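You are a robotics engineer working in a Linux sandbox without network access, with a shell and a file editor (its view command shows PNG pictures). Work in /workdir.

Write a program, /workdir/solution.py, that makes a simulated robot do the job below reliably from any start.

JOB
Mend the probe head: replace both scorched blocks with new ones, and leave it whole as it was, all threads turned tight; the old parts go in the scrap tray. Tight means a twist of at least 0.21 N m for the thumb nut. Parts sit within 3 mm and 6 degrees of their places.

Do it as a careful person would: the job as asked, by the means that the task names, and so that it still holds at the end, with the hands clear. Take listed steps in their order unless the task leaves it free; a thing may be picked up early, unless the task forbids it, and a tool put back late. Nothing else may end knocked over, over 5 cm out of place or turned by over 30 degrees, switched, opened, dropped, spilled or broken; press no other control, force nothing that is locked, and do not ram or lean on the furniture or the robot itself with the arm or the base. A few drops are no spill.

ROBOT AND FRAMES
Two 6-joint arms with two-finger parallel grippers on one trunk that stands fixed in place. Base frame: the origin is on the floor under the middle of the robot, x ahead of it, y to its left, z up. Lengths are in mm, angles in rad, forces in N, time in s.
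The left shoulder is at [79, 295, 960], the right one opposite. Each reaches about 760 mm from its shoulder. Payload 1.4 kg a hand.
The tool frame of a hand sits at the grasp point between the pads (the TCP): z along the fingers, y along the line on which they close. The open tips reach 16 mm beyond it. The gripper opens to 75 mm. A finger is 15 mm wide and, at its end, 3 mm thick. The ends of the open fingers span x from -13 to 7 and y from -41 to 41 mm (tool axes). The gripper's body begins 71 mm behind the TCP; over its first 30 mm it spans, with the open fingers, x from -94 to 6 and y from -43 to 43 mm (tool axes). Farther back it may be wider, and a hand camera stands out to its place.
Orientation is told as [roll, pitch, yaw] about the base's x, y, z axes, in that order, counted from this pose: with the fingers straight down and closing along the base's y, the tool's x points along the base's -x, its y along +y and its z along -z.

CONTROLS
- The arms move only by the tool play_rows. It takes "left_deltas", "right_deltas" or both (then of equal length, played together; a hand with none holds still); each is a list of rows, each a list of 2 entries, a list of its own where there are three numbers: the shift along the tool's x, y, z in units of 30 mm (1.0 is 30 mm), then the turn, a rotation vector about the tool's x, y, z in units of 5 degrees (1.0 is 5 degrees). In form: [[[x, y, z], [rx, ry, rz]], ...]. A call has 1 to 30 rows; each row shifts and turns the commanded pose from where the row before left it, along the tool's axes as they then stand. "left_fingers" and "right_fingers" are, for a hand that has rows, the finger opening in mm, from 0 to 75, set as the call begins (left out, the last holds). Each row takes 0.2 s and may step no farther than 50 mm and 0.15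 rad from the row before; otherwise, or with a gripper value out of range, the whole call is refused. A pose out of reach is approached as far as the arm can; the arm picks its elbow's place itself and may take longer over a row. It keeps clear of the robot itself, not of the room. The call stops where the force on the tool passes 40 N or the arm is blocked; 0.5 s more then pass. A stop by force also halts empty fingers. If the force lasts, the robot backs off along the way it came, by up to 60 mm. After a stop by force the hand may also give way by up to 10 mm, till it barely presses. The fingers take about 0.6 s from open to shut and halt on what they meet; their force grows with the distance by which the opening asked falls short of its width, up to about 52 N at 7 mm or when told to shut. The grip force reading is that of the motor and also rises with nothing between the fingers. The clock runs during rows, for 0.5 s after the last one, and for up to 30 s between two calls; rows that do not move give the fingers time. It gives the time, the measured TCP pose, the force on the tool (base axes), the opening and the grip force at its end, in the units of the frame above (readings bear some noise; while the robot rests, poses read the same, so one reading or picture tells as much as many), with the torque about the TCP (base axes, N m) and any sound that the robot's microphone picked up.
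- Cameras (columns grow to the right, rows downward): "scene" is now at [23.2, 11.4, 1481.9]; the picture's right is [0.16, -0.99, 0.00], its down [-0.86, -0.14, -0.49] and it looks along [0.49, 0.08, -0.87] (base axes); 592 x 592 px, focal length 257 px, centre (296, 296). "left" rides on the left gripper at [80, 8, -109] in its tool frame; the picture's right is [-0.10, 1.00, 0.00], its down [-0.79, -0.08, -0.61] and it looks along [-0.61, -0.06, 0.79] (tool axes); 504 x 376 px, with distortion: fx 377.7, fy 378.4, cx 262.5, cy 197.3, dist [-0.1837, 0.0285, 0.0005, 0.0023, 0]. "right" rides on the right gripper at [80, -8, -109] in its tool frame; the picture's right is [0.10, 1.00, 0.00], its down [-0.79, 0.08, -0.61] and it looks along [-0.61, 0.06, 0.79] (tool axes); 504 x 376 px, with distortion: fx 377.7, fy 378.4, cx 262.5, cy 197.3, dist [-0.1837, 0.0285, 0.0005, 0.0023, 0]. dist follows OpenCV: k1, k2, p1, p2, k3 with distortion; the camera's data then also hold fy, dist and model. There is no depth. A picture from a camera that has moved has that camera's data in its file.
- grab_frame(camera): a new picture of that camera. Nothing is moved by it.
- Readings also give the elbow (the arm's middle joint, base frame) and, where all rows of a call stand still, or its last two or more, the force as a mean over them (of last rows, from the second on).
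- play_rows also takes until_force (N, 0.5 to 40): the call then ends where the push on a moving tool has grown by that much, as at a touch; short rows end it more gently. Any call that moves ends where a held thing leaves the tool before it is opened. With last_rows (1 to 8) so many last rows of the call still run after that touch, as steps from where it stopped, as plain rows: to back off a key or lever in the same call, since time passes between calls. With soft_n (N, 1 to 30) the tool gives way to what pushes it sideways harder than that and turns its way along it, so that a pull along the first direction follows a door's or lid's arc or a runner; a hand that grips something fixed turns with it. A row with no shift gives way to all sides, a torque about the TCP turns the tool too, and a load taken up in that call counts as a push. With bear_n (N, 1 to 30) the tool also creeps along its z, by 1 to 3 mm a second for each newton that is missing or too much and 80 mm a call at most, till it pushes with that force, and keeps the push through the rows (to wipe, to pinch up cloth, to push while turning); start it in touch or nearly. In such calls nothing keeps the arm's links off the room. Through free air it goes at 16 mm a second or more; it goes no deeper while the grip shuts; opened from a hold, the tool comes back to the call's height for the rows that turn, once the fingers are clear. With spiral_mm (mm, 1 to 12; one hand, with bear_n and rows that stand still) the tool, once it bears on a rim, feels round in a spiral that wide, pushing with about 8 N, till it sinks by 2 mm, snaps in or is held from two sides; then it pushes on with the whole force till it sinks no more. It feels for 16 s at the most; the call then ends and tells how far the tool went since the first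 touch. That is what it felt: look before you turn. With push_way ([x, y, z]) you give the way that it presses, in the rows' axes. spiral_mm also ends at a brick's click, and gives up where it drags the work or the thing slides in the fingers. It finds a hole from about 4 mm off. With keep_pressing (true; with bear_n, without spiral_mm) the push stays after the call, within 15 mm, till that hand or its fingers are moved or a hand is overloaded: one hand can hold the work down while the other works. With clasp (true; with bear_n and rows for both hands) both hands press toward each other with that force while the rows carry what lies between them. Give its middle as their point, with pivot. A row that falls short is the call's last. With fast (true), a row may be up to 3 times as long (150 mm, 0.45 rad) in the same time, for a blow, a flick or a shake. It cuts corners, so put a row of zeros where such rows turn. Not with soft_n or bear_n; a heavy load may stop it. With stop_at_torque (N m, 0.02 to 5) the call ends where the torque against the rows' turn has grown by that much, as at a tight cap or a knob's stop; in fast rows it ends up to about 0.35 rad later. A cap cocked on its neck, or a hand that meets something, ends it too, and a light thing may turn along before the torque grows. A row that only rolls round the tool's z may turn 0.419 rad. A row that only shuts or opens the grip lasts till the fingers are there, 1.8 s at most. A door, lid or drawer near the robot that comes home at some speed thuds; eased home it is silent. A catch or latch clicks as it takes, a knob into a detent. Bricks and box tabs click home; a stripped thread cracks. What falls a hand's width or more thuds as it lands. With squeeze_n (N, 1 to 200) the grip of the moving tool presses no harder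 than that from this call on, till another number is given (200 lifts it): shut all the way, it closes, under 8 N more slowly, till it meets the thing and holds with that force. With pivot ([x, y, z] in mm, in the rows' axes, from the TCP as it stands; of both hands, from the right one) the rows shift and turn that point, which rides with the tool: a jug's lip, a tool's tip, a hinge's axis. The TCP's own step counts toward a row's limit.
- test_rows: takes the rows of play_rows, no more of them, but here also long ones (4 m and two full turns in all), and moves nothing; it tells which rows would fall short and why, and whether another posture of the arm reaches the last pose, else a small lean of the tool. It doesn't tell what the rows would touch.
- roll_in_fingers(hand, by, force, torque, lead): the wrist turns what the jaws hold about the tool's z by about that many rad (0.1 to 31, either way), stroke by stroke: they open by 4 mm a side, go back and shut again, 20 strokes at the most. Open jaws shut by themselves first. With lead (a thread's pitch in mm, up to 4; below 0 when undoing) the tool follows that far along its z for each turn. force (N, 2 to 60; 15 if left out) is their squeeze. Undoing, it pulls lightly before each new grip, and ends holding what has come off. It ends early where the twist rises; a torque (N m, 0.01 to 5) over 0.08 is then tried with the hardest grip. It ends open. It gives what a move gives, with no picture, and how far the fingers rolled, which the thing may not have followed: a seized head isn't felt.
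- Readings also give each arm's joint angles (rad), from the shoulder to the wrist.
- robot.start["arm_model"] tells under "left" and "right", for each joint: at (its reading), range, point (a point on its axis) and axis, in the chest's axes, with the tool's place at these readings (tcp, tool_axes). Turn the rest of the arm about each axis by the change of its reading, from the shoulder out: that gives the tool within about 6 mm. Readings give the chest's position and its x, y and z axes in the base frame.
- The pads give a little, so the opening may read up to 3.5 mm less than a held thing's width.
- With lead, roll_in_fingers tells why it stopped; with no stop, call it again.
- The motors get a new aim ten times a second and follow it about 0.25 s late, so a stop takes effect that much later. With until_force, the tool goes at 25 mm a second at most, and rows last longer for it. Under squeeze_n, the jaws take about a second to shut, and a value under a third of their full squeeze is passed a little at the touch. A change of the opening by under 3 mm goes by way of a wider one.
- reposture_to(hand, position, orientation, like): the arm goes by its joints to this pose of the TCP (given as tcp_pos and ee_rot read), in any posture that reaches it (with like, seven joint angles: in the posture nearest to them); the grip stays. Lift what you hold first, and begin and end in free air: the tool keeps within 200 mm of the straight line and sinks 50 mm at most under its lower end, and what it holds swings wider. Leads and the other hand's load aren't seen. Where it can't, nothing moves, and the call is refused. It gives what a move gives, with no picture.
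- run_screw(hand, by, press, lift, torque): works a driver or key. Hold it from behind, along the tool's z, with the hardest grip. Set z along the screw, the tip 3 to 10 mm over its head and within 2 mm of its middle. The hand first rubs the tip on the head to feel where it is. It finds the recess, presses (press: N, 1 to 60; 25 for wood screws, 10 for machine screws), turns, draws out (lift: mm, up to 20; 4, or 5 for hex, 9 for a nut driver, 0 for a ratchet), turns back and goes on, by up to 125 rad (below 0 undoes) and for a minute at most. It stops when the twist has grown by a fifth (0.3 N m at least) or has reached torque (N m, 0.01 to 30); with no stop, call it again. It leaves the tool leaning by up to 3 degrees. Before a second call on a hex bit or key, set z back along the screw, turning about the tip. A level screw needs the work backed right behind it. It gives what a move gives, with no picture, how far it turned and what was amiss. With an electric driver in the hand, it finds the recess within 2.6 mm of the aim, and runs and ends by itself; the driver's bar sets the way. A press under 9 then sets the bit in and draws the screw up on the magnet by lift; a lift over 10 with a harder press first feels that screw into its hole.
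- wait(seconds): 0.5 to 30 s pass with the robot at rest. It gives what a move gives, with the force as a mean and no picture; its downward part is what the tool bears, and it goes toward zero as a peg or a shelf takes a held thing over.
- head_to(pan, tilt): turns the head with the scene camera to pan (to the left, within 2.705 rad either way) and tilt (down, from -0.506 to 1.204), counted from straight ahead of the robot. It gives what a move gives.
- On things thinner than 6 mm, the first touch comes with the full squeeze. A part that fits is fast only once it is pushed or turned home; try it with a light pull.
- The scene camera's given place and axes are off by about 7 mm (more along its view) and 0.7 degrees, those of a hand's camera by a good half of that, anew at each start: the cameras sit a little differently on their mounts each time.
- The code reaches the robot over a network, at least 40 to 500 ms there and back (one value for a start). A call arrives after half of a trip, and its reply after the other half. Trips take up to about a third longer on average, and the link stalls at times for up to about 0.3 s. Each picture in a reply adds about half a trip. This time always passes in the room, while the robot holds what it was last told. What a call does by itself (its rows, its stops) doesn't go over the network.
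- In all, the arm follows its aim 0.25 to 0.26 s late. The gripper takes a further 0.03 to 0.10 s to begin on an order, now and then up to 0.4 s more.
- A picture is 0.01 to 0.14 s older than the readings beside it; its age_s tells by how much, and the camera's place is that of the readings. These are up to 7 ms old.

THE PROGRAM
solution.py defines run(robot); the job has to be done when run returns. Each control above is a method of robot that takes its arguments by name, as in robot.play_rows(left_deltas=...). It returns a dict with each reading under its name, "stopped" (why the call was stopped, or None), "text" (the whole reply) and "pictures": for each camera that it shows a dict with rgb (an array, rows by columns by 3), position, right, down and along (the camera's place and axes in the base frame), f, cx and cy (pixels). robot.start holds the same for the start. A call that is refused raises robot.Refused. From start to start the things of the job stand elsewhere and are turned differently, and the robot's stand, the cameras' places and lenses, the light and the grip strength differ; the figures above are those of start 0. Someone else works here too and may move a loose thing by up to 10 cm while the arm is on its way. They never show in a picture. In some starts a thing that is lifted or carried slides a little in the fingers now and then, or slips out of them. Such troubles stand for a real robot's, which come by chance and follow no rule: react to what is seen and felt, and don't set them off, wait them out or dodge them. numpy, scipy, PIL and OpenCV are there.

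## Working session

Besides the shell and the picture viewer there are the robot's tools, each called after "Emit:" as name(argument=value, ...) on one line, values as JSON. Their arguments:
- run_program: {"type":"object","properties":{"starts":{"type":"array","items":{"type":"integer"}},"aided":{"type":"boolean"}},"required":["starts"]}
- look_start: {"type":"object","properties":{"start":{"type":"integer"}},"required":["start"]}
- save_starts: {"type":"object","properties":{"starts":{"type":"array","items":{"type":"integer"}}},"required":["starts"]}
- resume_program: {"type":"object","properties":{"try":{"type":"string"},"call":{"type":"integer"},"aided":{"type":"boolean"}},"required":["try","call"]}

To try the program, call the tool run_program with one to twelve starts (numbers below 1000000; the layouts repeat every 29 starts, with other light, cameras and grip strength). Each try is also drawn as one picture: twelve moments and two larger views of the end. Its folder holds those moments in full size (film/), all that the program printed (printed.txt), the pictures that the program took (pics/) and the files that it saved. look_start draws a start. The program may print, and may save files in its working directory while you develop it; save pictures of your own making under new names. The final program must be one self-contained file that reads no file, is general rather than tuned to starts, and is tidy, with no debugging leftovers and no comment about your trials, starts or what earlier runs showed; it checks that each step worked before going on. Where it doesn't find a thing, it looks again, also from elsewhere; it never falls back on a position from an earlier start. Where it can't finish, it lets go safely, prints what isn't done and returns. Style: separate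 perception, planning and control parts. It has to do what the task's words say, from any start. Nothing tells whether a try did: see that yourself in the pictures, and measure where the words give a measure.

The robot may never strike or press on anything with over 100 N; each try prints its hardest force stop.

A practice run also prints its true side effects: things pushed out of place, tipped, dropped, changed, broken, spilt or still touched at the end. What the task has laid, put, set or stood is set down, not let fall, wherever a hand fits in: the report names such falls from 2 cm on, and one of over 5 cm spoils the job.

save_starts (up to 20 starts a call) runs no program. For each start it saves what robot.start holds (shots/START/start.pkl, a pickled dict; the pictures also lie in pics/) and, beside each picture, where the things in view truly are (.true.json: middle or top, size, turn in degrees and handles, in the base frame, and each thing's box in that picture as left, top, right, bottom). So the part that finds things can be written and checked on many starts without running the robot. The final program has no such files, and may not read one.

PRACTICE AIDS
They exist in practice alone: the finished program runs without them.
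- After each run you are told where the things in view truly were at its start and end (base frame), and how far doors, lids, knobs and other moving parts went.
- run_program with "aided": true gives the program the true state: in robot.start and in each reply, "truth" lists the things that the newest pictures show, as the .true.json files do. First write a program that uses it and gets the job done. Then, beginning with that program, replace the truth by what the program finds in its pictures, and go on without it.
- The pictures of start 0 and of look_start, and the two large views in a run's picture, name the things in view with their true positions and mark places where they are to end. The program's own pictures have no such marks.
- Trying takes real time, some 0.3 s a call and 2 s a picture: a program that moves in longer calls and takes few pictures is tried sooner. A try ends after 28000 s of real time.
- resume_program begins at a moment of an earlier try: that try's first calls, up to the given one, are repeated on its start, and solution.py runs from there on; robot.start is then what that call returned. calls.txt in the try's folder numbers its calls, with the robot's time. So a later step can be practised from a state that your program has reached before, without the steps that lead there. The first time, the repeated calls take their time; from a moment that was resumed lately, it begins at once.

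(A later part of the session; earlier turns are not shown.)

```bash
cd /workdir; cat src/d_finding.py src/e_kinematics.py
```

```text
# =============================================================================
# Perception, part 3: finding things in a picture whose camera pose is known
# =============================================================================


class View:
    """A picture and the pose of its camera in the base frame."""

    def __init__(self, picture, camera):
        self.picture, self.camera, self.fixed = picture, camera, False

    def pixels(self, points):
        """Where points appear, and whether the picture shows them."""
        local = apply(inverse(self.camera), points)
        pixels = self.picture.project(local)
        return pixels, self.picture.shows(pixels) & (local[..., 2] > 25)

    def on_level(self, pixels, height):
        """The points at this height above the bench that the pixels show."""
        rays = self.picture.rays(pixels) @ self.camera[:3, :3].T
        return self.camera[:3, 3] + rays * ((BENCH_Z + height - self.camera[2, 3]) / np.minimum(rays[:, 2:], -0.05))

    def match(self, colour, points):
        """How well the picture matches a colour at the points; not a number where it doesn't show them."""
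        if not np.size(points):
            return np.full(1, np.nan)
        pixels, shown = self.pixels(np.reshape(points, (-1, 3)))
        values = np.concatenate([sample(self.picture.colour(colour), pixels[first:first + 30000])
                                 for first in range(0, len(pixels), 30000)])
        return np.where(shown, values, np.nan).reshape(np.shape(points)[:-1])

    def share(self, colour, points):
        """The share of the shown points that have the colour, and the share of the points that are shown."""
        values = self.match(colour, points)
        shown = np.isfinite(values)
        return (values[shown] > 0.4).sum() / max(1, shown.sum()), shown.mean()

    def patches(self, colour, height):
        """The patches of a colour, each with its smallest rectangle at that height: pose, length and width."""
        mask = ((self.picture.colour(colour) > 0.5) & ~self.picture.hidden).astype(np.uint8)
        contours = cv2.findContours(mask, cv2.RETR_EXTERNAL, cv2.CHAIN_APPROX_NONE)[0]
        found = []
        for contour in sorted(contours, key=cv2.contourArea, reverse=True)[:25]:
            if len(contour) < 8:
                continue
            points = self.on_level(contour[:, 0], height)
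            middle, sides, angle = cv2.minAreaRect(points[:, :2].astype(np.float32))
            yaw = angle * DEG + (0 if sides[0] > sides[1] else math.pi / 2)
            found.append(Patch(upright([*middle, BENCH_Z], yaw), max(sides), min(sides), contour))
        return found

    def fit(self, shape, guess, shifts, turns, search=True):
        """Fits a shape near a guess; shifts and turns tell how far off that may be, in the base's axes."""
        to_camera = inverse(self.camera)
        twists = freedom(to_camera @ pose(guess[:3, 3]), shifts, turns)
        return self.fit_within(shape, guess, twists, search)

    def fit_within(self, shape, guess, twists, search=True):
        local = inverse(self.camera) @ guess
        best = fit_shape(self.picture, shape, local, twists)
        if search:
            rough = search_shape(self.picture, shape, local, twists)
            best = max(best, fit_shape(self.picture, shape, local, twists, rough), key=lambda fit: fit.support)
        best.place = self.camera @ best.place
        return best


class Patch:
    def __init__(self, place, length, width, contour):
        self.place, self.length, self.width, self.contour = place, length, width, contour


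def find_head(view):
    """The head's pose from its guard plate, or None. Its label faces the robot."""
    shape = base_shape().add(plate_shape(), pose(UP * PLATE_SEAT))
    best, best_score = None, 0.3
    for patch in view.patches("orange", PLATE_SEAT + 6):
        if not (170 < patch.length < 270 and 35 < patch.width < 85):
            continue
        guess = patch.place
        if guess[:3, 1] @ guess[:3, 3] < 0:
            guess = guess @ upright([0, 0, 0], math.pi)
        fit = view.fit(shape, guess, (5, 5, 0), (0, 0, 1.5 * DEG))
        score = min(fit.support + 0.2, view.share("bench", apply(fit.place, ring(300, 170)))[0])
        if score > best_score:
            best, best_score = fit.place, score
    return best


def fit_tray(view, colour, guess):
    """Fits a tray near a guess; None if it isn't there."""
    length, width, height = TRAY_SIZES[colour]
    inside = np.vstack([ring(length - 16, width - 16, height / 2), ring(length - 50, width - 50, height / 2)])
    fit = view.fit(TRAYS[colour], guess, (5, 5, 1), (0, 0, 4 * DEG))
    fit.support = 0.7 * fit.support + 0.3 * view.share(colour, apply(fit.place, inside))[0]
    return fit if fit.support > 0.55 and fit.count > 20 else None


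def find_tray(view, colour, near):
    """The best fit of a tray within reach of a point, or None. Part of the tray may be hidden."""
    (length, width, height), fits = TRAY_SIZES[colour], []
    for patch in view.patches(colour, height * 0.8):
        if not (70 < patch.length < 200 and 45 < patch.width < 140):
            continue
        if np.linalg.norm(patch.place[:2, 3] - near[:2]) > 450:
            continue
        for yaw, (long, wide) in ((math.pi / 2, (width, length)), (0.0, (length, width))):
            slack = np.maximum([long - patch.length, wide - patch.width], 0) / 2
            for ways in {(a * (slack[0] > 5), b * (slack[1] > 5)) for a in (-1, 1) for b in (-1, 1)}:
                fits.append(fit_tray(view, colour, patch.place @ upright([*(slack * ways), 0], yaw)))
    return max(filter(None, fits), key=lambda fit: fit.support, default=None)


def find_leaflet(view, head):
    """The pose of the leaflet behind the head, or None: pale inside, with the bench along its lower edges."""
    shape = leaflet_shape()
    low = shape.points[:, 2] < 130
    points, inward = shape.points[low][::2], shape.inward[low, 0][::2]
    x, y, yaw = (grid.ravel() for grid in np.meshgrid(np.arange(-360, 361, 12), np.arange(130, 420, 9),
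                                                      np.arange(-40, 41, 3) * DEG))
    places = head @ planar(np.column_stack([x, y, 0 * x]), yaw)
    scores = np.zeros(len(places))
    for way in (1, -1):
        probes = rotate(places[:, None, :3, :3], points + way * 9 * inward) + places[:, None, :3, 3]
        scores -= way * np.nan_to_num(view.match("bench", probes), nan=0.5).mean(axis=1)
    fits = [view.fit(shape, places[index], (8, 8, 4), (0.7 * DEG, 0.7 * DEG, 2 * DEG), search=False)
            for index in np.argsort(-scores)[:12]]
    best = max(fits, key=lambda fit: fit.support)
    return upright([*best.place[:2, 3], BENCH_Z], yaw_of(best.place)) if best.support > 0.45 else None


class BenchMap:
    """Where the bench was seen to be bare."""

    CELL = 4.0

    def __init__(self):
        self.corner = np.array([100.0, -800.0])
        x, y = np.meshgrid(np.arange(200), np.arange(400), indexing="ij")
        self.cells = np.dstack([x * self.CELL + self.corner[0], y * self.CELL + self.corner[1], 0 * x + BENCH_Z])
        self.bare = np.zeros(x.shape, bool)
        self.distance = np.zeros(x.shape, np.float32)

    def add(self, view):
        self.set(self.bare | (np.nan_to_num(view.match("bench", self.cells)) > 0.3))

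    def block(self, point, radius):
        self.set(self.bare & (np.linalg.norm(self.cells[..., :2] - point[:2], axis=-1) > radius))

    def set(self, bare):
        self.bare = bare
        smooth = cv2.medianBlur(np.pad(bare, 1).astype(np.uint8), 3)
        self.distance = cv2.distanceTransform(smooth, cv2.DIST_L2, 5)[1:-1, 1:-1] * self.CELL

    def room(self, points):
        """How far each point is from anything that isn't bare bench."""
        index = np.rint((np.asarray(points)[..., :2] - self.corner) / self.CELL).astype(int)
        index = np.clip(index, 0, np.array(self.bare.shape) - 1)
        return self.distance[index[..., 0], index[..., 1]]


def top_points(form):
    """Points on the top of a part's body, a little inside its edges."""
    top = form.middle[2] + form.size[2] / 2
    if form.size[0] == form.size[1]:
        return np.column_stack([circle(0.35 * form.size[0]), np.full(20, top)])
    return ring(form.size[0] - 5, form.size[1] - 5, top, 5)


def fit_resting(view, form, guess, others, shift=4.0, height=1.2, yaw=6 * DEG):
    """Fits a part that stands near a guess, among other solids; None if it isn't there."""
    shape = Shape().add(form.shape).add(others, inverse(guess), only_hiding=True)
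    round_part = form.size[0] == form.size[1]
    fit = view.fit(shape, guess, (shift, shift, height), (0.3 * DEG, 0.3 * DEG, 0 if round_part else yaw))
    points = apply(fit.place, top_points(form))
    coloured, shown = view.share(form.colour, points[~others.hides(view.camera[:3, 3], points)].reshape(-1, 3))
    return fit if fit.support > 0.45 and fit.count > 10 and coloured > 0.5 and shown > 0.3 else None


def find_resting(view, form, floor_at, others):
    """Every part of this form that the picture shows standing. floor_at tells the height that a place has."""
    found, (length, width, _) = [], form.size
    for patch in view.patches(form.colour, form.middle[2] + 5):
        if not (0.6 * length < patch.length < 1.25 * length + 35 and 0.5 * width < patch.width < 1.25 * width + 25):
            continue
        middle = patch.place[:3, 3] + UP * floor_at(patch.place[:3, 3])
        if others.hides(view.camera[:3, 3], middle[None] + form.middle)[0]:
            continue
        turns = (0,) if length == width or length > 2 * width else np.arange(0, 180, 30) * DEG
        fits = [fit_resting(view, form, upright(middle, yaw_of(patch.place) + angle), others, 4, 1.2, 10 * DEG)
                for angle in turns]
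        fit = max(filter(None, fits), key=lambda each: each.support, default=None)
        if fit and all(np.linalg.norm(fit.place[:3, 3] - other.place[:3, 3]) > 15 for other in found):
            found.append(fit)
    return found


def fit_held(view, form, tool, hold):
    """Fits a part between the fingers, where it can only slide and swing. Gives its pose in the tool's frame."""
    twists = freedom(inverse(view.camera) @ tool @ pose(PAD), (2.5, 0.5, 2.0), (0.8 * DEG, 3 * DEG, 0.8 * DEG))
    fit = view.fit_within(form.shape, tool @ hold, twists)
    return inverse(tool) @ fit.place if fit.support > 0.45 and fit.count > 8 else None


def nut_rise(view, seat, expected):
    """How far above its seat a nut is on its stud, or None if it isn't there."""
    form = FORMS["nut"]
    fit = view.fit(form.shape, shifted(seat, UP * expected), (0.5, 0.5, 3), 0.2 * DEG)
    there = fit.support > 0.4 and view.share("brass", apply(fit.place, top_points(form)))[0] > 0.5
    return max(0.0, fit.place[2, 3] - seat[2, 3]) if there else None
# =============================================================================
# Planning, part 1: the arms' kinematics, and how their readings differ from the truth
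# =============================================================================


def angle_about(axis, start, end):
    flat = (start * end).sum(-1) - (start * axis).sum(-1) * (end * axis).sum(-1)
    return np.arctan2((np.cross(start, end) * axis).sum(-1), flat)


def hand_pose(position, yaw, tilt=0.0):
    """Fingers down and pointing along the yaw by the tilt; they close level, across the yaw."""
    return poses(position, spins(UP, yaw) @ spins([0, -1, 0], tilt) @ FINGERS_DOWN)


class Linkage:
    """One arm's chain: a swivel, three parallel joints, and a wrist of two crossing ones."""

    def __init__(self, model, chest):
        self.used = [i for i, axis in enumerate(model["axis"]) if np.linalg.norm(axis) > 0.5]
        self.home = np.array(model["at"])[self.used]
        self.limits = np.array(model["range"])[self.used]
        self.points = apply(chest, np.array(model["point"])[self.used])
        self.axes = unit(np.array(model["axis"])[self.used] @ chest[:3, :3].T)
        self.tool = chest @ pose(model["tcp"], Rotation.from_matrix(np.transpose(model["tool_axes"])).as_matrix())
        self.wrist = self.points[5] + self.axes[5] * (self.axes[5] @ (self.points[4] - self.points[5]))
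        self.shoulder = self.points[0]

    def chain(self, joints):
        """The tool's pose, and a point on each joint's axis with that axis, for rows of joint angles."""
        joints = np.asarray(joints)
        axes, shift = np.eye(3), np.zeros(3)
        points, ways = [], []
        for i in range(6):
            step = spins(self.axes[i], joints[..., i] - self.home[i])
            shift = shift + rotate(axes, self.points[i] - step @ self.points[i])
            axes = axes @ step
            points.append(axes @ self.points[i] + shift)
            ways.append(axes @ self.axes[i])
        tool = np.tile(np.eye(4), joints.shape[:-1] + (1, 1))
        tool[..., :3, :3], tool[..., :3, 3] = axes @ self.tool[:3, :3], axes @ self.tool[:3, 3] + shift
        return tool, np.stack(points, -2), np.stack(ways, -2)

    def solve(self, tools):
        """Joint angles for rows of tool poses, and how far each lies inside the joints' ranges (rad)."""
        swivel, normal = self.axes[0], self.axes[1]
        change = tools[..., :3, :3] @ self.tool[:3, :3].T
        wrist = tools[..., :3, 3] + change @ (self.wrist - self.tool[:3, 3]) - self.shoulder
        first = angle_about(swivel, self.wrist - self.shoulder, wrist)
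        change, wrist = spins(swivel, -first) @ change, rotate(spins(swivel, -first), wrist) + self.shoulder
        last_axis = change @ self.axes[5]
        sense = np.sign(np.cross(normal, self.axes[5]) @ self.axes[4])
        pitch = angle_about(normal, self.axes[4], sense * np.cross(normal, last_axis))
        change = spins(normal, -pitch) @ change
        fifth = angle_about(self.axes[4], self.axes[5], change @ self.axes[5])
        sixth = angle_about(self.axes[5], self.axes[4], spins(self.axes[4], -fifth) @ change @ self.axes[4])
        span = wrist - spins(normal, pitch) @ (self.wrist - self.points[3]) - self.points[1]
        upper, fore = self.points[2] - self.points[1], self.points[3] - self.points[2]
        bend = ((span ** 2).sum(-1) - upper @ upper - fore @ fore) / (2 * np.linalg.norm(upper) * np.linalg.norm(fore))
        rest = angle_about(normal, upper, fore)
        third = np.sign(rest) * np.arccos(np.clip(bend, -1, 1)) - rest
        second = angle_about(normal, upper + spins(normal, third) @ fore, span)
        joints = self.home + np.stack([first, second, third, pitch - second - third, fifth, sixth], -1)
        middle = self.limits.mean(axis=1)
        joints = middle + wrap(joints - middle)
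        room = np.minimum(joints - self.limits[:, 0], self.limits[:, 1] - joints)
        room[..., 2] = np.minimum(room[..., 2], 0.4 * np.arccos(np.clip(bend, -1, 1)) - np.maximum(bend - 1, 0) * 5)
        return joints, room.min(axis=-1)


class ArmModel:
    """An arm's linkage, and what pictures have taught about how the tool's true pose differs from its readings."""

    SCATTER = np.r_[[0.9] * 3, [0.2 * DEG] * 3]

    def __init__(self, side, linkage):
        self.side, self.linkage = side, linkage
        size = self.features(linkage.home).shape[-1]
        self.information, self.evidence, self.weights = np.eye(size), np.zeros(size), np.zeros(size)
        self.local_error, self.local_place = np.zeros(6), linkage.tool

    def features(self, joints):
        """The error (shift, turn) at the tool for each cause: joint offsets, sag, the tool's and the arm's mount."""
        tool, points, ways = self.linkage.chain(joints)
        place, axes = tool[..., None, :3, 3], np.swapaxes(tool[..., :3, :3], -1, -2)
        joint = np.concatenate([np.cross(ways, place - points), ways], -1)
        world, none = np.broadcast_to(np.eye(3), axes.shape), np.zeros(axes.shape)
        causes = [joint * np.array([1, 1, 1.5, 2.5, 2.5, 3])[:, None] * DEG, joint * joint[..., 2:3] / 400 * DEG,
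                  np.concatenate([axes, none], -1), np.concatenate([none, axes], -1) * 0.3 * DEG,
                  np.concatenate([world, none], -1) * 8,
                  np.concatenate([np.cross(world, place - [400, 0, 780]), world], -1) * DEG]
        return np.swapaxes(np.concatenate(causes, -2), -1, -2)

    def error(self, joints, read):
        """The learnt error, with what the last picture showed beyond it while the hand stays near."""
        far = (np.linalg.norm(read[..., :3, 3] - self.local_place[:3, 3], axis=-1) / 120
               + np.linalg.norm(read[..., :3, :3] - self.local_place[:3, :3], axis=(-1, -2)))
        return self.features(joints) @ self.weights + np.exp(-far ** 2)[..., None] * self.local_error

    def doubt(self, joints):
        """A square root of the error's covariance."""
        features = self.features(joints)
        return np.linalg.cholesky(features @ np.linalg.solve(self.information, features.T) + np.diag(self.SCATTER ** 2))

    def learn(self, joints, read, error, information):
        features = self.features(joints)
        trust = np.linalg.solve(np.eye(6) + information @ np.diag(self.SCATTER ** 2), information)
        self.information += features.T @ trust @ features
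        self.evidence += features.T @ trust @ error
        self.weights = np.linalg.solve(self.information, self.evidence)
        self.local_error, self.local_place = error - features @ self.weights, read

    def true_pose(self, joints):
        read = self.linkage.chain(joints)[0]
        return corrected(read, self.error(joints, read))

    def aim(self, targets, rounds=3):
        """For true poses: the poses to command, their joint angles, and the room left in the joints."""
        read = np.array(targets)
        for _ in range(rounds):
            read = corrected(targets, -self.error(self.linkage.solve(read)[0], read))
        return (read, *self.linkage.solve(read))


def corrected(tools, errors):
    """Poses moved by errors (shift, turn about the pose's own origin) given in the base's axes."""
    tools = np.array(tools)
    tools[..., :3, 3] += errors[..., :3]
    spin = Rotation.from_rotvec(errors[..., 3:].reshape(-1, 3)).as_matrix().reshape(tools[..., :3, :3].shape)
    tools[..., :3, :3] = spin @ tools[..., :3, :3]
    return tools


def difference(target, start):
    """The error (shift, turn) that takes one pose to another."""
    return np.r_[target[:3, 3] - start[:3, 3], turn_vector(target[:3, :3] @ start[:3, :3].T)]


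def straight(start, end, step=20.0, angle=0.1):
    """Poses on the straight way to the end, without the start."""
    change = difference(end, start)
    count = max(1, math.ceil(max(np.linalg.norm(change[:3]) / step, np.linalg.norm(change[3:]) / angle)))
    return corrected(np.tile(start, (count, 1, 1)), np.outer(np.arange(1, count + 1) / count, change))
```

```bash
cd /workdir; cat src/f_planning.py src/g_grasps.py src/h_arm.py
```

```text
# =============================================================================
# Planning, part 2: what stands where, and which poses and ways are free
# =============================================================================

MOUNT = Shape().box(300, 810, 850, 897, x=3)
PARK_RADIUS, PARK_HEIGHT, PARK_SWING = 150.0, 990.0, 14 * DEG
TILTS = np.array([0, 10, 20, 28, 35, 41, 46, -12, -24, -34, -42]) * DEG
LEAST_ROOM, LEAST_GAP, TRAVEL_GAP = 0.05, 0.7, 12.0


class Part:
    """A loose part. Its state: "fitted" in the head, "loose", "held", "lost" or "scrapped"."""

    def __init__(self, name, kind, place, seat=None):
        self.name, self.kind, self.place, self.seat = name, kind, place, seat
        self.state = "loose" if seat is None else "fitted"
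        self.secure = seat is not None

    @property
    def form(self):
        return FORMS[self.kind]


class Scene:
    """Everything that is known about the bench."""

    def __init__(self, head):
        self.head, self.leaflet, self.trays, self.parts, self.bench = head, None, {}, [], BenchMap()

    def seat(self, x, height):
        return self.head @ pose([x, 0, height])

    def those(self, kind, *states):
        return [part for part in self.parts if part.kind == kind and (not states or part.state in states)]

    def floor_at(self, point):
        """How high above the bench a thing stands at this point."""
        inside = [(np.abs(apply(inverse(place), point)[:2]) < np.array(TRAY_SIZES[colour][:2]) / 2).all()
                  for colour, place in self.trays.items()]
        return TRAY_FLOOR * any(inside)

    def obstacles(self, without=None):
        shape = Shape().add(BASE, self.head, only_hiding=True)
        for x in STUD_X:
            if without is None or without.kind in ("old", "new"):
                shape.add(STUD, self.seat(x, 0), only_hiding=True)
        for colour, place in self.trays.items():
            shape.add(TRAYS[colour], place, only_hiding=True)
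        if self.leaflet is not None:
            shape.add(LEAFLET, self.leaflet, only_hiding=True)
        for part in self.parts:
            if part is not without and part.state not in ("held", "lost"):
                shape.add(part.form.shape, part.place, only_hiding=True)
        return shape

    def landmark(self, without=None):
        """The head with what is fitted to it, in its own frame."""
        shape, to_head = Shape().add(BASE), inverse(self.head)
        fitted = [part for part in self.parts if part.state == "fitted"]
        for part in fitted:
            shape.add(part.form.shape, to_head @ part.place, only_hiding=part is without or not part.secure)
        for x in SOCKET_X:
            if all(np.linalg.norm(part.place[:3, 3] - self.seat(x, BLOCK_SEAT)[:3, 3]) > 10 for part in fitted):
                shape.add(SOCKET, pose([x, 0, 0]))
        return shape

    def free_spots(self, length, width, yaws, near):
        """Poses on the bare bench for a thing of this size, the nearest and roomiest first."""
        u, v, yaw = (grid.ravel() for grid in np.meshgrid(np.arange(-300, 301, 15), np.arange(-240, 241, 12), yaws))
        places = self.head @ planar(np.column_stack([u, v, 0 * u]), yaw)
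        spine = np.outer(np.linspace(-0.5, 0.5, 1 + round(length / width) * 2) * (length - width), [1, 0, 0])
        points = rotate(places[:, None, :3, :3], spine) + places[:, None, :3, 3]
        room = self.bench.room(points).min(axis=1) - width / 2
        places, points, room = places[room > 8], points[room > 8], room[room > 8]
        room = np.minimum(room, clearance(self.obstacles().solids, points + UP * 2, width / 2))
        costs = np.linalg.norm(places[:, :2, 3] - near[:2], axis=1) / 150 + np.maximum(36 - room, 0) / 10
        order = np.argsort(costs)
        order = order[room[order] > 8]
        return places[order], costs[order]


def clearance(solids, points, radii):
    """For each row of balls, their least distance from the convex solids."""
    points = np.asarray(points, np.float32)
    least = np.full(points.shape[:-2], 60.0)
    if points.size:
        flat = points.reshape(-1, 3)
        middle, half = (flat.max(axis=0) + flat.min(axis=0)) / 2, np.ptp(flat, axis=0) / 2
        for normals, offsets in solids:
            if (normals @ middle - np.abs(normals) @ half - offsets).max() - np.max(radii) < 60:
                gaps = (normals.astype(np.float32) @ flat.T - offsets.astype(np.float32)[:, None]).max(axis=0)
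                least = np.minimum(least, (gaps.reshape(points.shape[:-1]) - radii).min(axis=-1))
    return least


def hand_balls(opening):
    """Balls (x, y, z, radius) that fill out the hand, in the tool's frame. The large ones include a margin."""
    levels = ((17.5, -6, 3), (12, -11, 4), (5, -17, 5), (-2, -23, 6.3), (-10, -30, 7.6), (-28, -45, 15), (-50, -60, 25))
    fingers = [[5.5 + share * (back - 5.5), way * (opening / 2 + out * thickness * (1 - 0.6 * share)), z, 0]
               for z, back, thickness in levels for share in (0, 0.5, 1) for out in (0, 1) for way in (-1, 1)]
    body = [[x, y, -86, 21] for x in (-80, -45, -10) for y in (-30, 0, 30)]
    rest = [[86, 0, -116, 31], [40, 0, -125, 22], [-44, 0, -135, 45], [-44, 0, -185, 45], [-44, 0, -240, 58]]
    return np.array(fingers + body + rest, float)


def park_pose(model, swing=PARK_SWING):
    """High and near its own shoulder, swung outward a little."""
    yaw = math.copysign(1, model.linkage.shoulder[1]) * swing
    return hand_pose([*model.linkage.shoulder[:2] + PARK_RADIUS * np.array([math.cos(yaw), math.sin(yaw)]),
                      PARK_HEIGHT], yaw)


def sweep(model, start, end, step=32.0):
    """The way by the joints, kept to an even slope."""
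    ends = model.aim(np.array([start, end]))[1]
    shares = np.linspace(0, 1, 41)
    tools = model.true_pose(ends[0] + np.outer(shares, ends[1] - ends[0]))
    lengths = np.maximum(np.linalg.norm(np.diff(tools[:, :3, 3], axis=0), axis=1) / step,
                         np.linalg.norm(np.diff(tools[:, :3, :3], axis=0), axis=(1, 2)) / 0.18)
    lengths = np.r_[0, np.cumsum(lengths + 1e-6)]
    shares = np.interp(np.linspace(0, lengths[-1], math.ceil(lengths[-1]) + 1)[1:], lengths, shares)
    tools = model.true_pose(ends[0] + np.outer(shares, ends[1] - ends[0]))
    level = tools.copy()
    level[:, 2, 3] = start[2, 3] + shares * (end[2, 3] - start[2, 3])
    return level if model.aim(level, 2)[2].min() > 0.02 else tools


class Space:
    """The room that one arm has, with the other one parked. The part is the one that it grips or is to grip."""

    def __init__(self, model, scene, opening, part=None, hold=None):
        self.model, self.balls = model, hand_balls(opening)
        parked = Shape().box(300, 190, PARK_HEIGHT - 25, 1400, 190, -1.12 * model.linkage.shoulder[1])
        self.solids = scene.obstacles(part).solids + MOUNT.solids + parked.solids + [(UP[None], np.array([BENCH_Z]))]
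        self.load = None if part is None or hold is None else apply(hold, part.form.corners)

    def gaps(self, tools, loaded=False):
        balls = self.balls
        if loaded and self.load is not None:
            balls = np.vstack([balls, np.column_stack([self.load, np.zeros(len(self.load))])])
        points = balls[:, :3] @ np.swapaxes(tools[:, :3, :3], 1, 2) + tools[:, None, :3, 3]
        return clearance(self.solids, points, balls[:, 3])

    def costs(self, tools, rise=25.0):
        """How awkward each pose is; endless where the hand can't be there, or can't rise from there."""
        room = self.model.linkage.solve(tools)[1]
        near = np.flatnonzero(room > -0.6)
        costs = np.full(len(tools), np.inf)
        if len(near):
            room = np.minimum(*(self.model.aim(shifted(tools[near], UP * up), 2)[2] for up in (0, rise)))
            near, room = near[room > LEAST_ROOM], room[room > LEAST_ROOM]
            gaps = self.gaps(tools[near])
            gaps = np.minimum(gaps, self.gaps(shifted(tools[near], UP * rise)))
            tilt = np.arccos(np.clip(-tools[near, 2, 2], -1, 1))
            costs[near] = np.where(gaps > LEAST_GAP, 2 * tilt ** 2 + 6 * np.maximum(0.25 - room, 0)
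                                   + 0.15 * np.maximum(5 - gaps, 0), np.inf)
        return costs

    def route(self, start, goal, step=32.0):
        """Poses on a free way: up, across and down, as low as it can be. None if there is none."""
        ends = np.array([start, goal])
        needs = np.minimum(self.gaps(ends, True), TRAVEL_GAP) - 1.5
        best, best_spare = None, -np.inf
        for rise, pull in ((0, 0), (15, 0), (30, 0), (50, 0), (80, 0), (30, 60), (120, 0), (80, 60), (170, 0),
                           (120, 120), (190, 120), (190, 220)):
            level = ends[:, 2, 3].min() + rise
            raised = shifted(ends, np.maximum(level - ends[:, 2, 3], 0)[:, None] * UP)
            outward = (ends[:, :3, 3] - self.model.linkage.shoulder) * [1, 1, 0]
            pulls = np.clip(np.linalg.norm(outward, axis=1) - 260, 0, pull)
            first, last = shifted(raised, -unit(outward) * pulls[:, None])
            if self.model.aim(np.array([first, last]), 2)[2].min() < 0.02:
                continue
            out = np.concatenate([straight(start, raised[0], step * 0.6), straight(raised[0], first, step)])
            back = np.concatenate([straight(last, raised[1], step), straight(raised[1], goal, step * 0.6)])
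            across = sweep(self.model, first, last, step)
            if self.model.aim(np.concatenate([out, across, back]), 2)[2][2:].min() < 0.0:
                continue
            spare = min(self.gaps(out, True).min() - needs[0], self.gaps(back, True).min() - needs[1],
                        self.gaps(densely(first, across), True).min() - (needs.min() if rise == 0 and near_each_other(start, goal) else TRAVEL_GAP - 1.5))
            if spare > best_spare:
                best, best_spare = np.concatenate([out[bool(not pulls[0] and raised[0, 2, 3] == start[2, 3]) * 2:],
                                                   across, back[bool(not pulls[1] and raised[1, 2, 3] == goal[2, 3]) * 2:]]), spare
            if spare >= 0:
                break
        return best if best_spare > -8 else None


def densely(start, way):
    return np.concatenate([straight(a, b, 10, 0.08) for a, b in zip([start, *way], way)])


def near_each_other(a, b):
    change = difference(a, b)
    return np.linalg.norm(change[:3]) < 25 and np.linalg.norm(change[3:]) < 10 * DEG


def on_bench(place):
    return upright([*place[:2, 3], BENCH_Z], yaw_of(place))


def squared(hold):
    """A part's pose in the tool's frame once the closing fingers have turned its nearest face square to them."""
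    axis = hold[:3, np.abs(hold[1, :3]).argmax()]
    spin = np.cross(axis * np.sign(axis[1]), [0, 1, 0])
    return pose(hold[:3, 3], turn(unit(spin) * math.asin(min(1.0, np.linalg.norm(spin)))) @ hold[:3, :3])
# =============================================================================
# Planning, part 3: grips, strokes and places to look from
# =============================================================================

TIP_CORNERS = np.array([[5.5, 0, 17.5], [-4, 0, 17.5], [-8.5, 0, 14.8]])
STROKE_OPENING = 41.0


def grip_pose(point, yaw, tilt):
    """The hand with its pads over a point, and the lowest corner of its tips as high as that point."""
    axes = hand_pose(np.zeros(3), yaw, tilt)[..., :3, :3]
    lowest = (axes[..., 2, :] @ TIP_CORNERS.T).min(axis=-1)
    return poses(point - rotate(axes, PAD) * [1, 1, 0] - lowest[..., None] * UP, axes)


class Grip:
    """A pose of one hand round a part: the width that it will hold, and how far it opens on the way there."""

    def __init__(self, side, tool, width, opening, cost, skew=0.0):
        self.side, self.tool, self.width, self.opening, self.cost, self.skew = side, tool, width, opening, cost, skew


def grip_choices(part):
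    """Each way to take hold of a part as it lies: the point for the tips, the yaws, the width and a cost."""
    form, place = part.form, part.place
    middle = apply(place, form.middle)
    underside = middle[2] - np.abs(place[2, :3]) @ form.size / 2
    for lift, extra in zip(form.tip_heights, (0, 0.4)):
        point = np.r_[middle[:2], underside + lift]
        if part.kind == "nut" and lean_of(place) < 0.5:
            yield point, np.arange(0, 360, 15) * DEG, form.size[0], 0.0, extra
            continue
        for axis in form.grip_axes:
            if abs(place[2, axis]) > 0.4:
                continue
            yaw, width = math.atan2(place[1, axis], place[0, axis]), form.size[axis]
            for skew in ((0, 12, 24, 36, 45) if part.kind == "new" and part.state == "loose" else (0,)):
                yaws = yaw + np.unique(np.add.outer([-90, 90], [-skew, skew])) * DEG
                yield point, yaws, width, skew * DEG, extra + skew / 10


def grips(model, scene, part, tilts=TILTS):
    """The grips that one arm can take on a part, the best first."""
    found = []
    for point, yaws, width, skew, extra in grip_choices(part):
        tools = grip_pose(point, *(grid.ravel() for grid in np.meshgrid(yaws, tilts)))
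        for play, narrow in ((12.0, 0.0), (6.0, 0.7)):
            opening = width + play + 20 * math.sin(skew)
            costs = Space(model, scene, opening, part).costs(tools) + extra + narrow
            found += [Grip(model.side, tool, width, opening, cost, skew)
                      for tool, cost in zip(tools[np.isfinite(costs)], costs[np.isfinite(costs)])]
            tools = tools[~np.isfinite(costs)]
    return sorted(found, key=lambda grip: grip.cost)


def best_target(model, scene, part, hold, width, targets):
    """The best of the targets (poses and their costs) for a held part, with its cost; None if none will do."""
    places, costs = targets
    space = Space(model, scene, width + 8, part)
    for first in range(0, len(places), 400):
        batch = slice(first, first + 400)
        totals = space.costs(places[batch] @ inverse(hold)) + costs[batch]
        if np.isfinite(totals).any():
            return places[batch][totals.argmin()], totals.min()
    return None, np.inf


def best_hop(models, scene, part, targets, effort=None, straight_only=False, tilts=TILTS):
    """The best grip that takes a part to one of the targets, or None. Effort: a further cost for each grip."""
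    choices = [(grip.cost + (effort(grip) if effort else 0), grip, model) for model in models
               for grip in grips(model, scene, part, tilts) if not (straight_only and grip.skew)]
    best, best_cost = None, np.inf
    for cost, grip, model in sorted(choices, key=lambda choice: choice[0])[:60]:
        if cost + targets[1].min(initial=np.inf) > best_cost - 0.2:
            break
        hold = inverse(grip.tool) @ part.place
        cost += best_target(model, scene, part, hold, grip.width, targets)[1]
        if cost < best_cost:
            best, best_cost = grip, cost
    return best


class Strokes:
    """How one arm turns a nut: with this tilt, between two yaws."""

    def __init__(self, side, tilt, low, high):
        self.side, self.tilt, self.low, self.high = side, tilt, low, high

    def tool(self, nut_bottom, yaw):
        return grip_pose(nut_bottom + UP * FORMS["nut"].tip_heights[0], yaw, self.tilt)


def plan_strokes(models, scene, nut):
    """The arm and tilt that give the longest strokes on a nut's stud, or None."""
    best, best_score = None, -np.inf
    for model in models:
        space = Space(model, scene, STROKE_OPENING, nut)
        toward = nut.seat[:3, 3] - model.linkage.shoulder
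        yaws = math.atan2(toward[1], toward[0]) + np.arange(-135, 136, 3) * DEG
        for tilt in np.arange(0, 41, 5) * DEG:
            costs = space.costs(Strokes(model.side, tilt, 0, 0).tool(nut.seat[:3, 3], yaws), 30)
            for steps in (60, 50, 40, 30, 20):
                worst = np.lib.stride_tricks.sliding_window_view(costs, steps + 1).max(axis=1)
                score = 2 * math.log(steps) - worst.min() - 0.6 * tilt
                if score > best_score:
                    first = worst.argmin()
                    best, best_score = Strokes(model.side, tilt, yaws[first], yaws[first + steps]), score
    return best


def viewpoints(model, scene, point, distance):
    """Poses from which the hand's camera sees a point above the fingers, and their costs."""
    eye, sight = np.array([80.0, 0.0, -109.0]), unit(np.array([-0.45, 0.0, 0.89]))
    yaws, tilts = (grid.ravel() for grid in np.meshgrid(np.arange(0, 360, 15), [-25, -12, 0, 12, 24]))
    axes = hand_pose(np.zeros(3), yaws * DEG, tilts * DEG)[:, :3, :3]
    tools = poses(point - axes @ (eye + sight * distance), axes)
    space = Space(model, scene, FULL_OPENING)
    costs = space.costs(tools, 0) + 4 * (1 + (axes @ sight)[:, 2]) + np.maximum(45 - space.gaps(tools), 0) / 15
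    screen = Shape().add(MOUNT)
    if scene.leaflet is not None:
        screen.add(LEAFLET, scene.leaflet, only_hiding=True)
    hidden = [screen.hides(apply(tool, eye), point[None])[0] for tool in tools]
    return tools, np.where(hidden, np.inf, costs)


def standoff(tool, distance):
    """The pose from which the hand looks at what it is about to grip."""
    return shifted(tool, unit(UP - 0.6 * tool[:3, 2]) * distance)


def turned_about(tool, point, angles, drop=0.0):
    """The hand's poses as it turns about the upright through a point, sinking by drop for each radian."""
    angles = np.asarray(angles)
    return shifted(planar(point, angles) @ shifted(tool, -point), -drop * angles[..., None] * UP)
# =============================================================================
# Control, part 1: moving one arm and keeping track of where its hand truly is
# =============================================================================

ROW_SHIFT, ROW_TURN, ROWS_PER_CALL = 30.0, 5 * DEG, 30


class Trouble(Exception):
    """A step did not work out."""


class Link:
    """The robot, with its newest readings."""

    def __init__(self, robot):
        self.robot, self.readings = robot, robot.start

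    def call(self, name, **arguments):
        try:
            reply = getattr(self.robot, name)(**arguments)
        except self.robot.Refused as refusal:
            raise Trouble(f"{name} was refused: {refusal}") from refusal
        if "left_tcp_pos" in reply:
            self.readings = reply
        return reply

    def picture(self, camera):
        return Picture(self.call("grab_frame", camera=camera)["pictures"][camera])


class Arm:
    """One arm. Poses are true ones in the base frame, unless they are called read or commanded."""

    def __init__(self, link, side):
        self.link, self.side = link, side
        start = link.robot.start
        chest = pose(start["chest position"], Rotation.from_matrix(np.transpose(start["chest axes"])).as_matrix())
        self.model = ArmModel(side, Linkage(start["arm_model"][side], chest))
        self.command = self.read()
        self.tool_in_camera = inverse(Picture(start["pictures"][side]).given_pose) @ self.read()
        self.parked, self.calibrated = False, False
        self.load, self.hold, self.width = None, None, 0.0

    def reading(self, name):
        return np.array(self.link.readings[f"{self.side}_{name}"], float)

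    def joints(self):
        return self.reading("joint angles")[self.model.linkage.used]

    def opening(self):
        return float(self.reading("gripper_width"))

    def read(self):
        axes = Rotation.from_euler("xyz", self.reading("ee_rot")).as_matrix() @ FINGERS_DOWN
        return pose(self.reading("tcp_pos"), axes)

    def where(self):
        return corrected(self.read(), self.model.error(self.joints(), self.read()))

    def camera(self):
        return self.where() @ inverse(self.tool_in_camera)

    def picture(self):
        """A picture with the fingers masked. Until the arm is calibrated, they show where the camera sits."""
        picture = self.link.picture(self.side)
        if not self.calibrated:
            fit = find_tool(picture, self.side, self.opening(), self.tool_in_camera)
            self.tool_in_camera = fit.place if fit.support > 0.5 else self.tool_in_camera
        hide_fingers(picture, self.side, self.opening(), self.tool_in_camera)
        return picture

    def fix_on(self, picture, shape, place, hint=None):
        """Finds the hand's true pose from a picture of a shape whose place is known. Tells whether it could."""
        root = self.model.doubt(self.joints()) * 1.5
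        axes = self.camera()[:3, :3].T
        shifts, turns = axes @ root[:3], axes @ root[3:]
        twists = np.vstack([shifts + np.cross(self.tool_in_camera[:3, 3], turns.T).T, turns])
        guess = inverse(self.camera()) @ place
        fits = [fit_shape(picture, shape, guess, twists)]
        if fits[0].support < 0.62 or np.abs(turns).max() > DEG:
            fits.append(fit_shape(picture, shape, guess, twists, search_shape(picture, shape, guess, twists)))
        if hint is not None:
            fits.append(fit_shape(picture, shape, guess, twists, inverse(self.camera()) @ hint))
        fit = max(fits, key=lambda each: each.support)
        if fit.support < 0.45 or fit.count < 25:
            return False
        error = difference(place @ inverse(fit.place) @ self.tool_in_camera, self.read())
        scale = np.linalg.inv(root)
        self.model.learn(self.joints(), self.read(), error, scale.T @ (fit.information - np.eye(6)) @ scale)
        return True

    def lag(self):
        """How far the command is ahead of the hand: a shift and a turn."""
        return difference(self.command, self.read())

    def anchor(self):
        """In free air the command lies close to the reading: draws the reckoned command back to that."""
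        limits = np.r_[[1.5] * 3, [0.4 * DEG] * 3]
        self.command = corrected(self.read(), np.clip(self.lag(), -limits, limits))

    def play(self, commands, fingers=None, **options):
        """Runs the commanded pose through the given ones. Gives the reason if that ended early, else None."""
        self.parked = False
        for first in range(0, len(commands), ROWS_PER_CALL):
            rows, reached = [], self.command
            for command in commands[first:first + ROWS_PER_CALL]:
                step = inverse(reached) @ command
                rows.append([(step[:3, 3] / ROW_SHIFT).tolist(), (turn_vector(step) / ROW_TURN).tolist()])
                reached = command
            arguments = {f"{self.side}_deltas": rows, **options}
            if fingers is not None:
                arguments[f"{self.side}_fingers"] = float(min(fingers, FULL_OPENING))
            reply = self.link.call("play_rows", **arguments)
            self.command = reached
            if reply["stopped"] or "out of reach" in reply["text"]:
                self.command = self.read()
                return reply["stopped"] or "the pose is out of reach"
        return None

    def follow(self, way, pause=0, longest=0.14, **options):
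        """Moves through true poses, after some rows of rest for the fingers."""
        commands = self.model.aim(np.array(way))[0]
        lead_in = straight(self.command, commands[0], 45, longest)
        return self.play([self.command] * pause + list(lead_in) + list(commands[1:]), **options)

    def move(self, target, step=20.0, **options):
        return self.play(straight(self.command, self.model.aim(target)[0], step), **options)

    def nudge(self, change, step=20.0, **options):
        """Moves the commanded pose by a shift and a turn, whatever the hand is doing."""
        change = np.r_[change, 0, 0, 0][:6]
        return self.play(straight(self.command, corrected(self.command, change), step), **options)

    def settle(self, target, within=0.8, angle=0.7 * DEG, tries=5, height=None):
        """Leads the command on until the hand, which trails it, is at the target. Only for free air."""
        for _ in range(tries):
            miss = difference(target, self.where())
            if (np.linalg.norm(miss[:2]) < within and abs(miss[2]) < (height or within)
                    and np.linalg.norm(miss[3:]) < angle):
                return True
            if np.abs(self.lag()[:3] + miss[:3]).max() > 14 or self.nudge(miss * 0.9):
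                return False
        return False

    def set_fingers(self, opening):
        return self.play([self.command], fingers=opening)

    def holds(self):
        return self.load is not None and self.opening() > 0.55 * self.width
```

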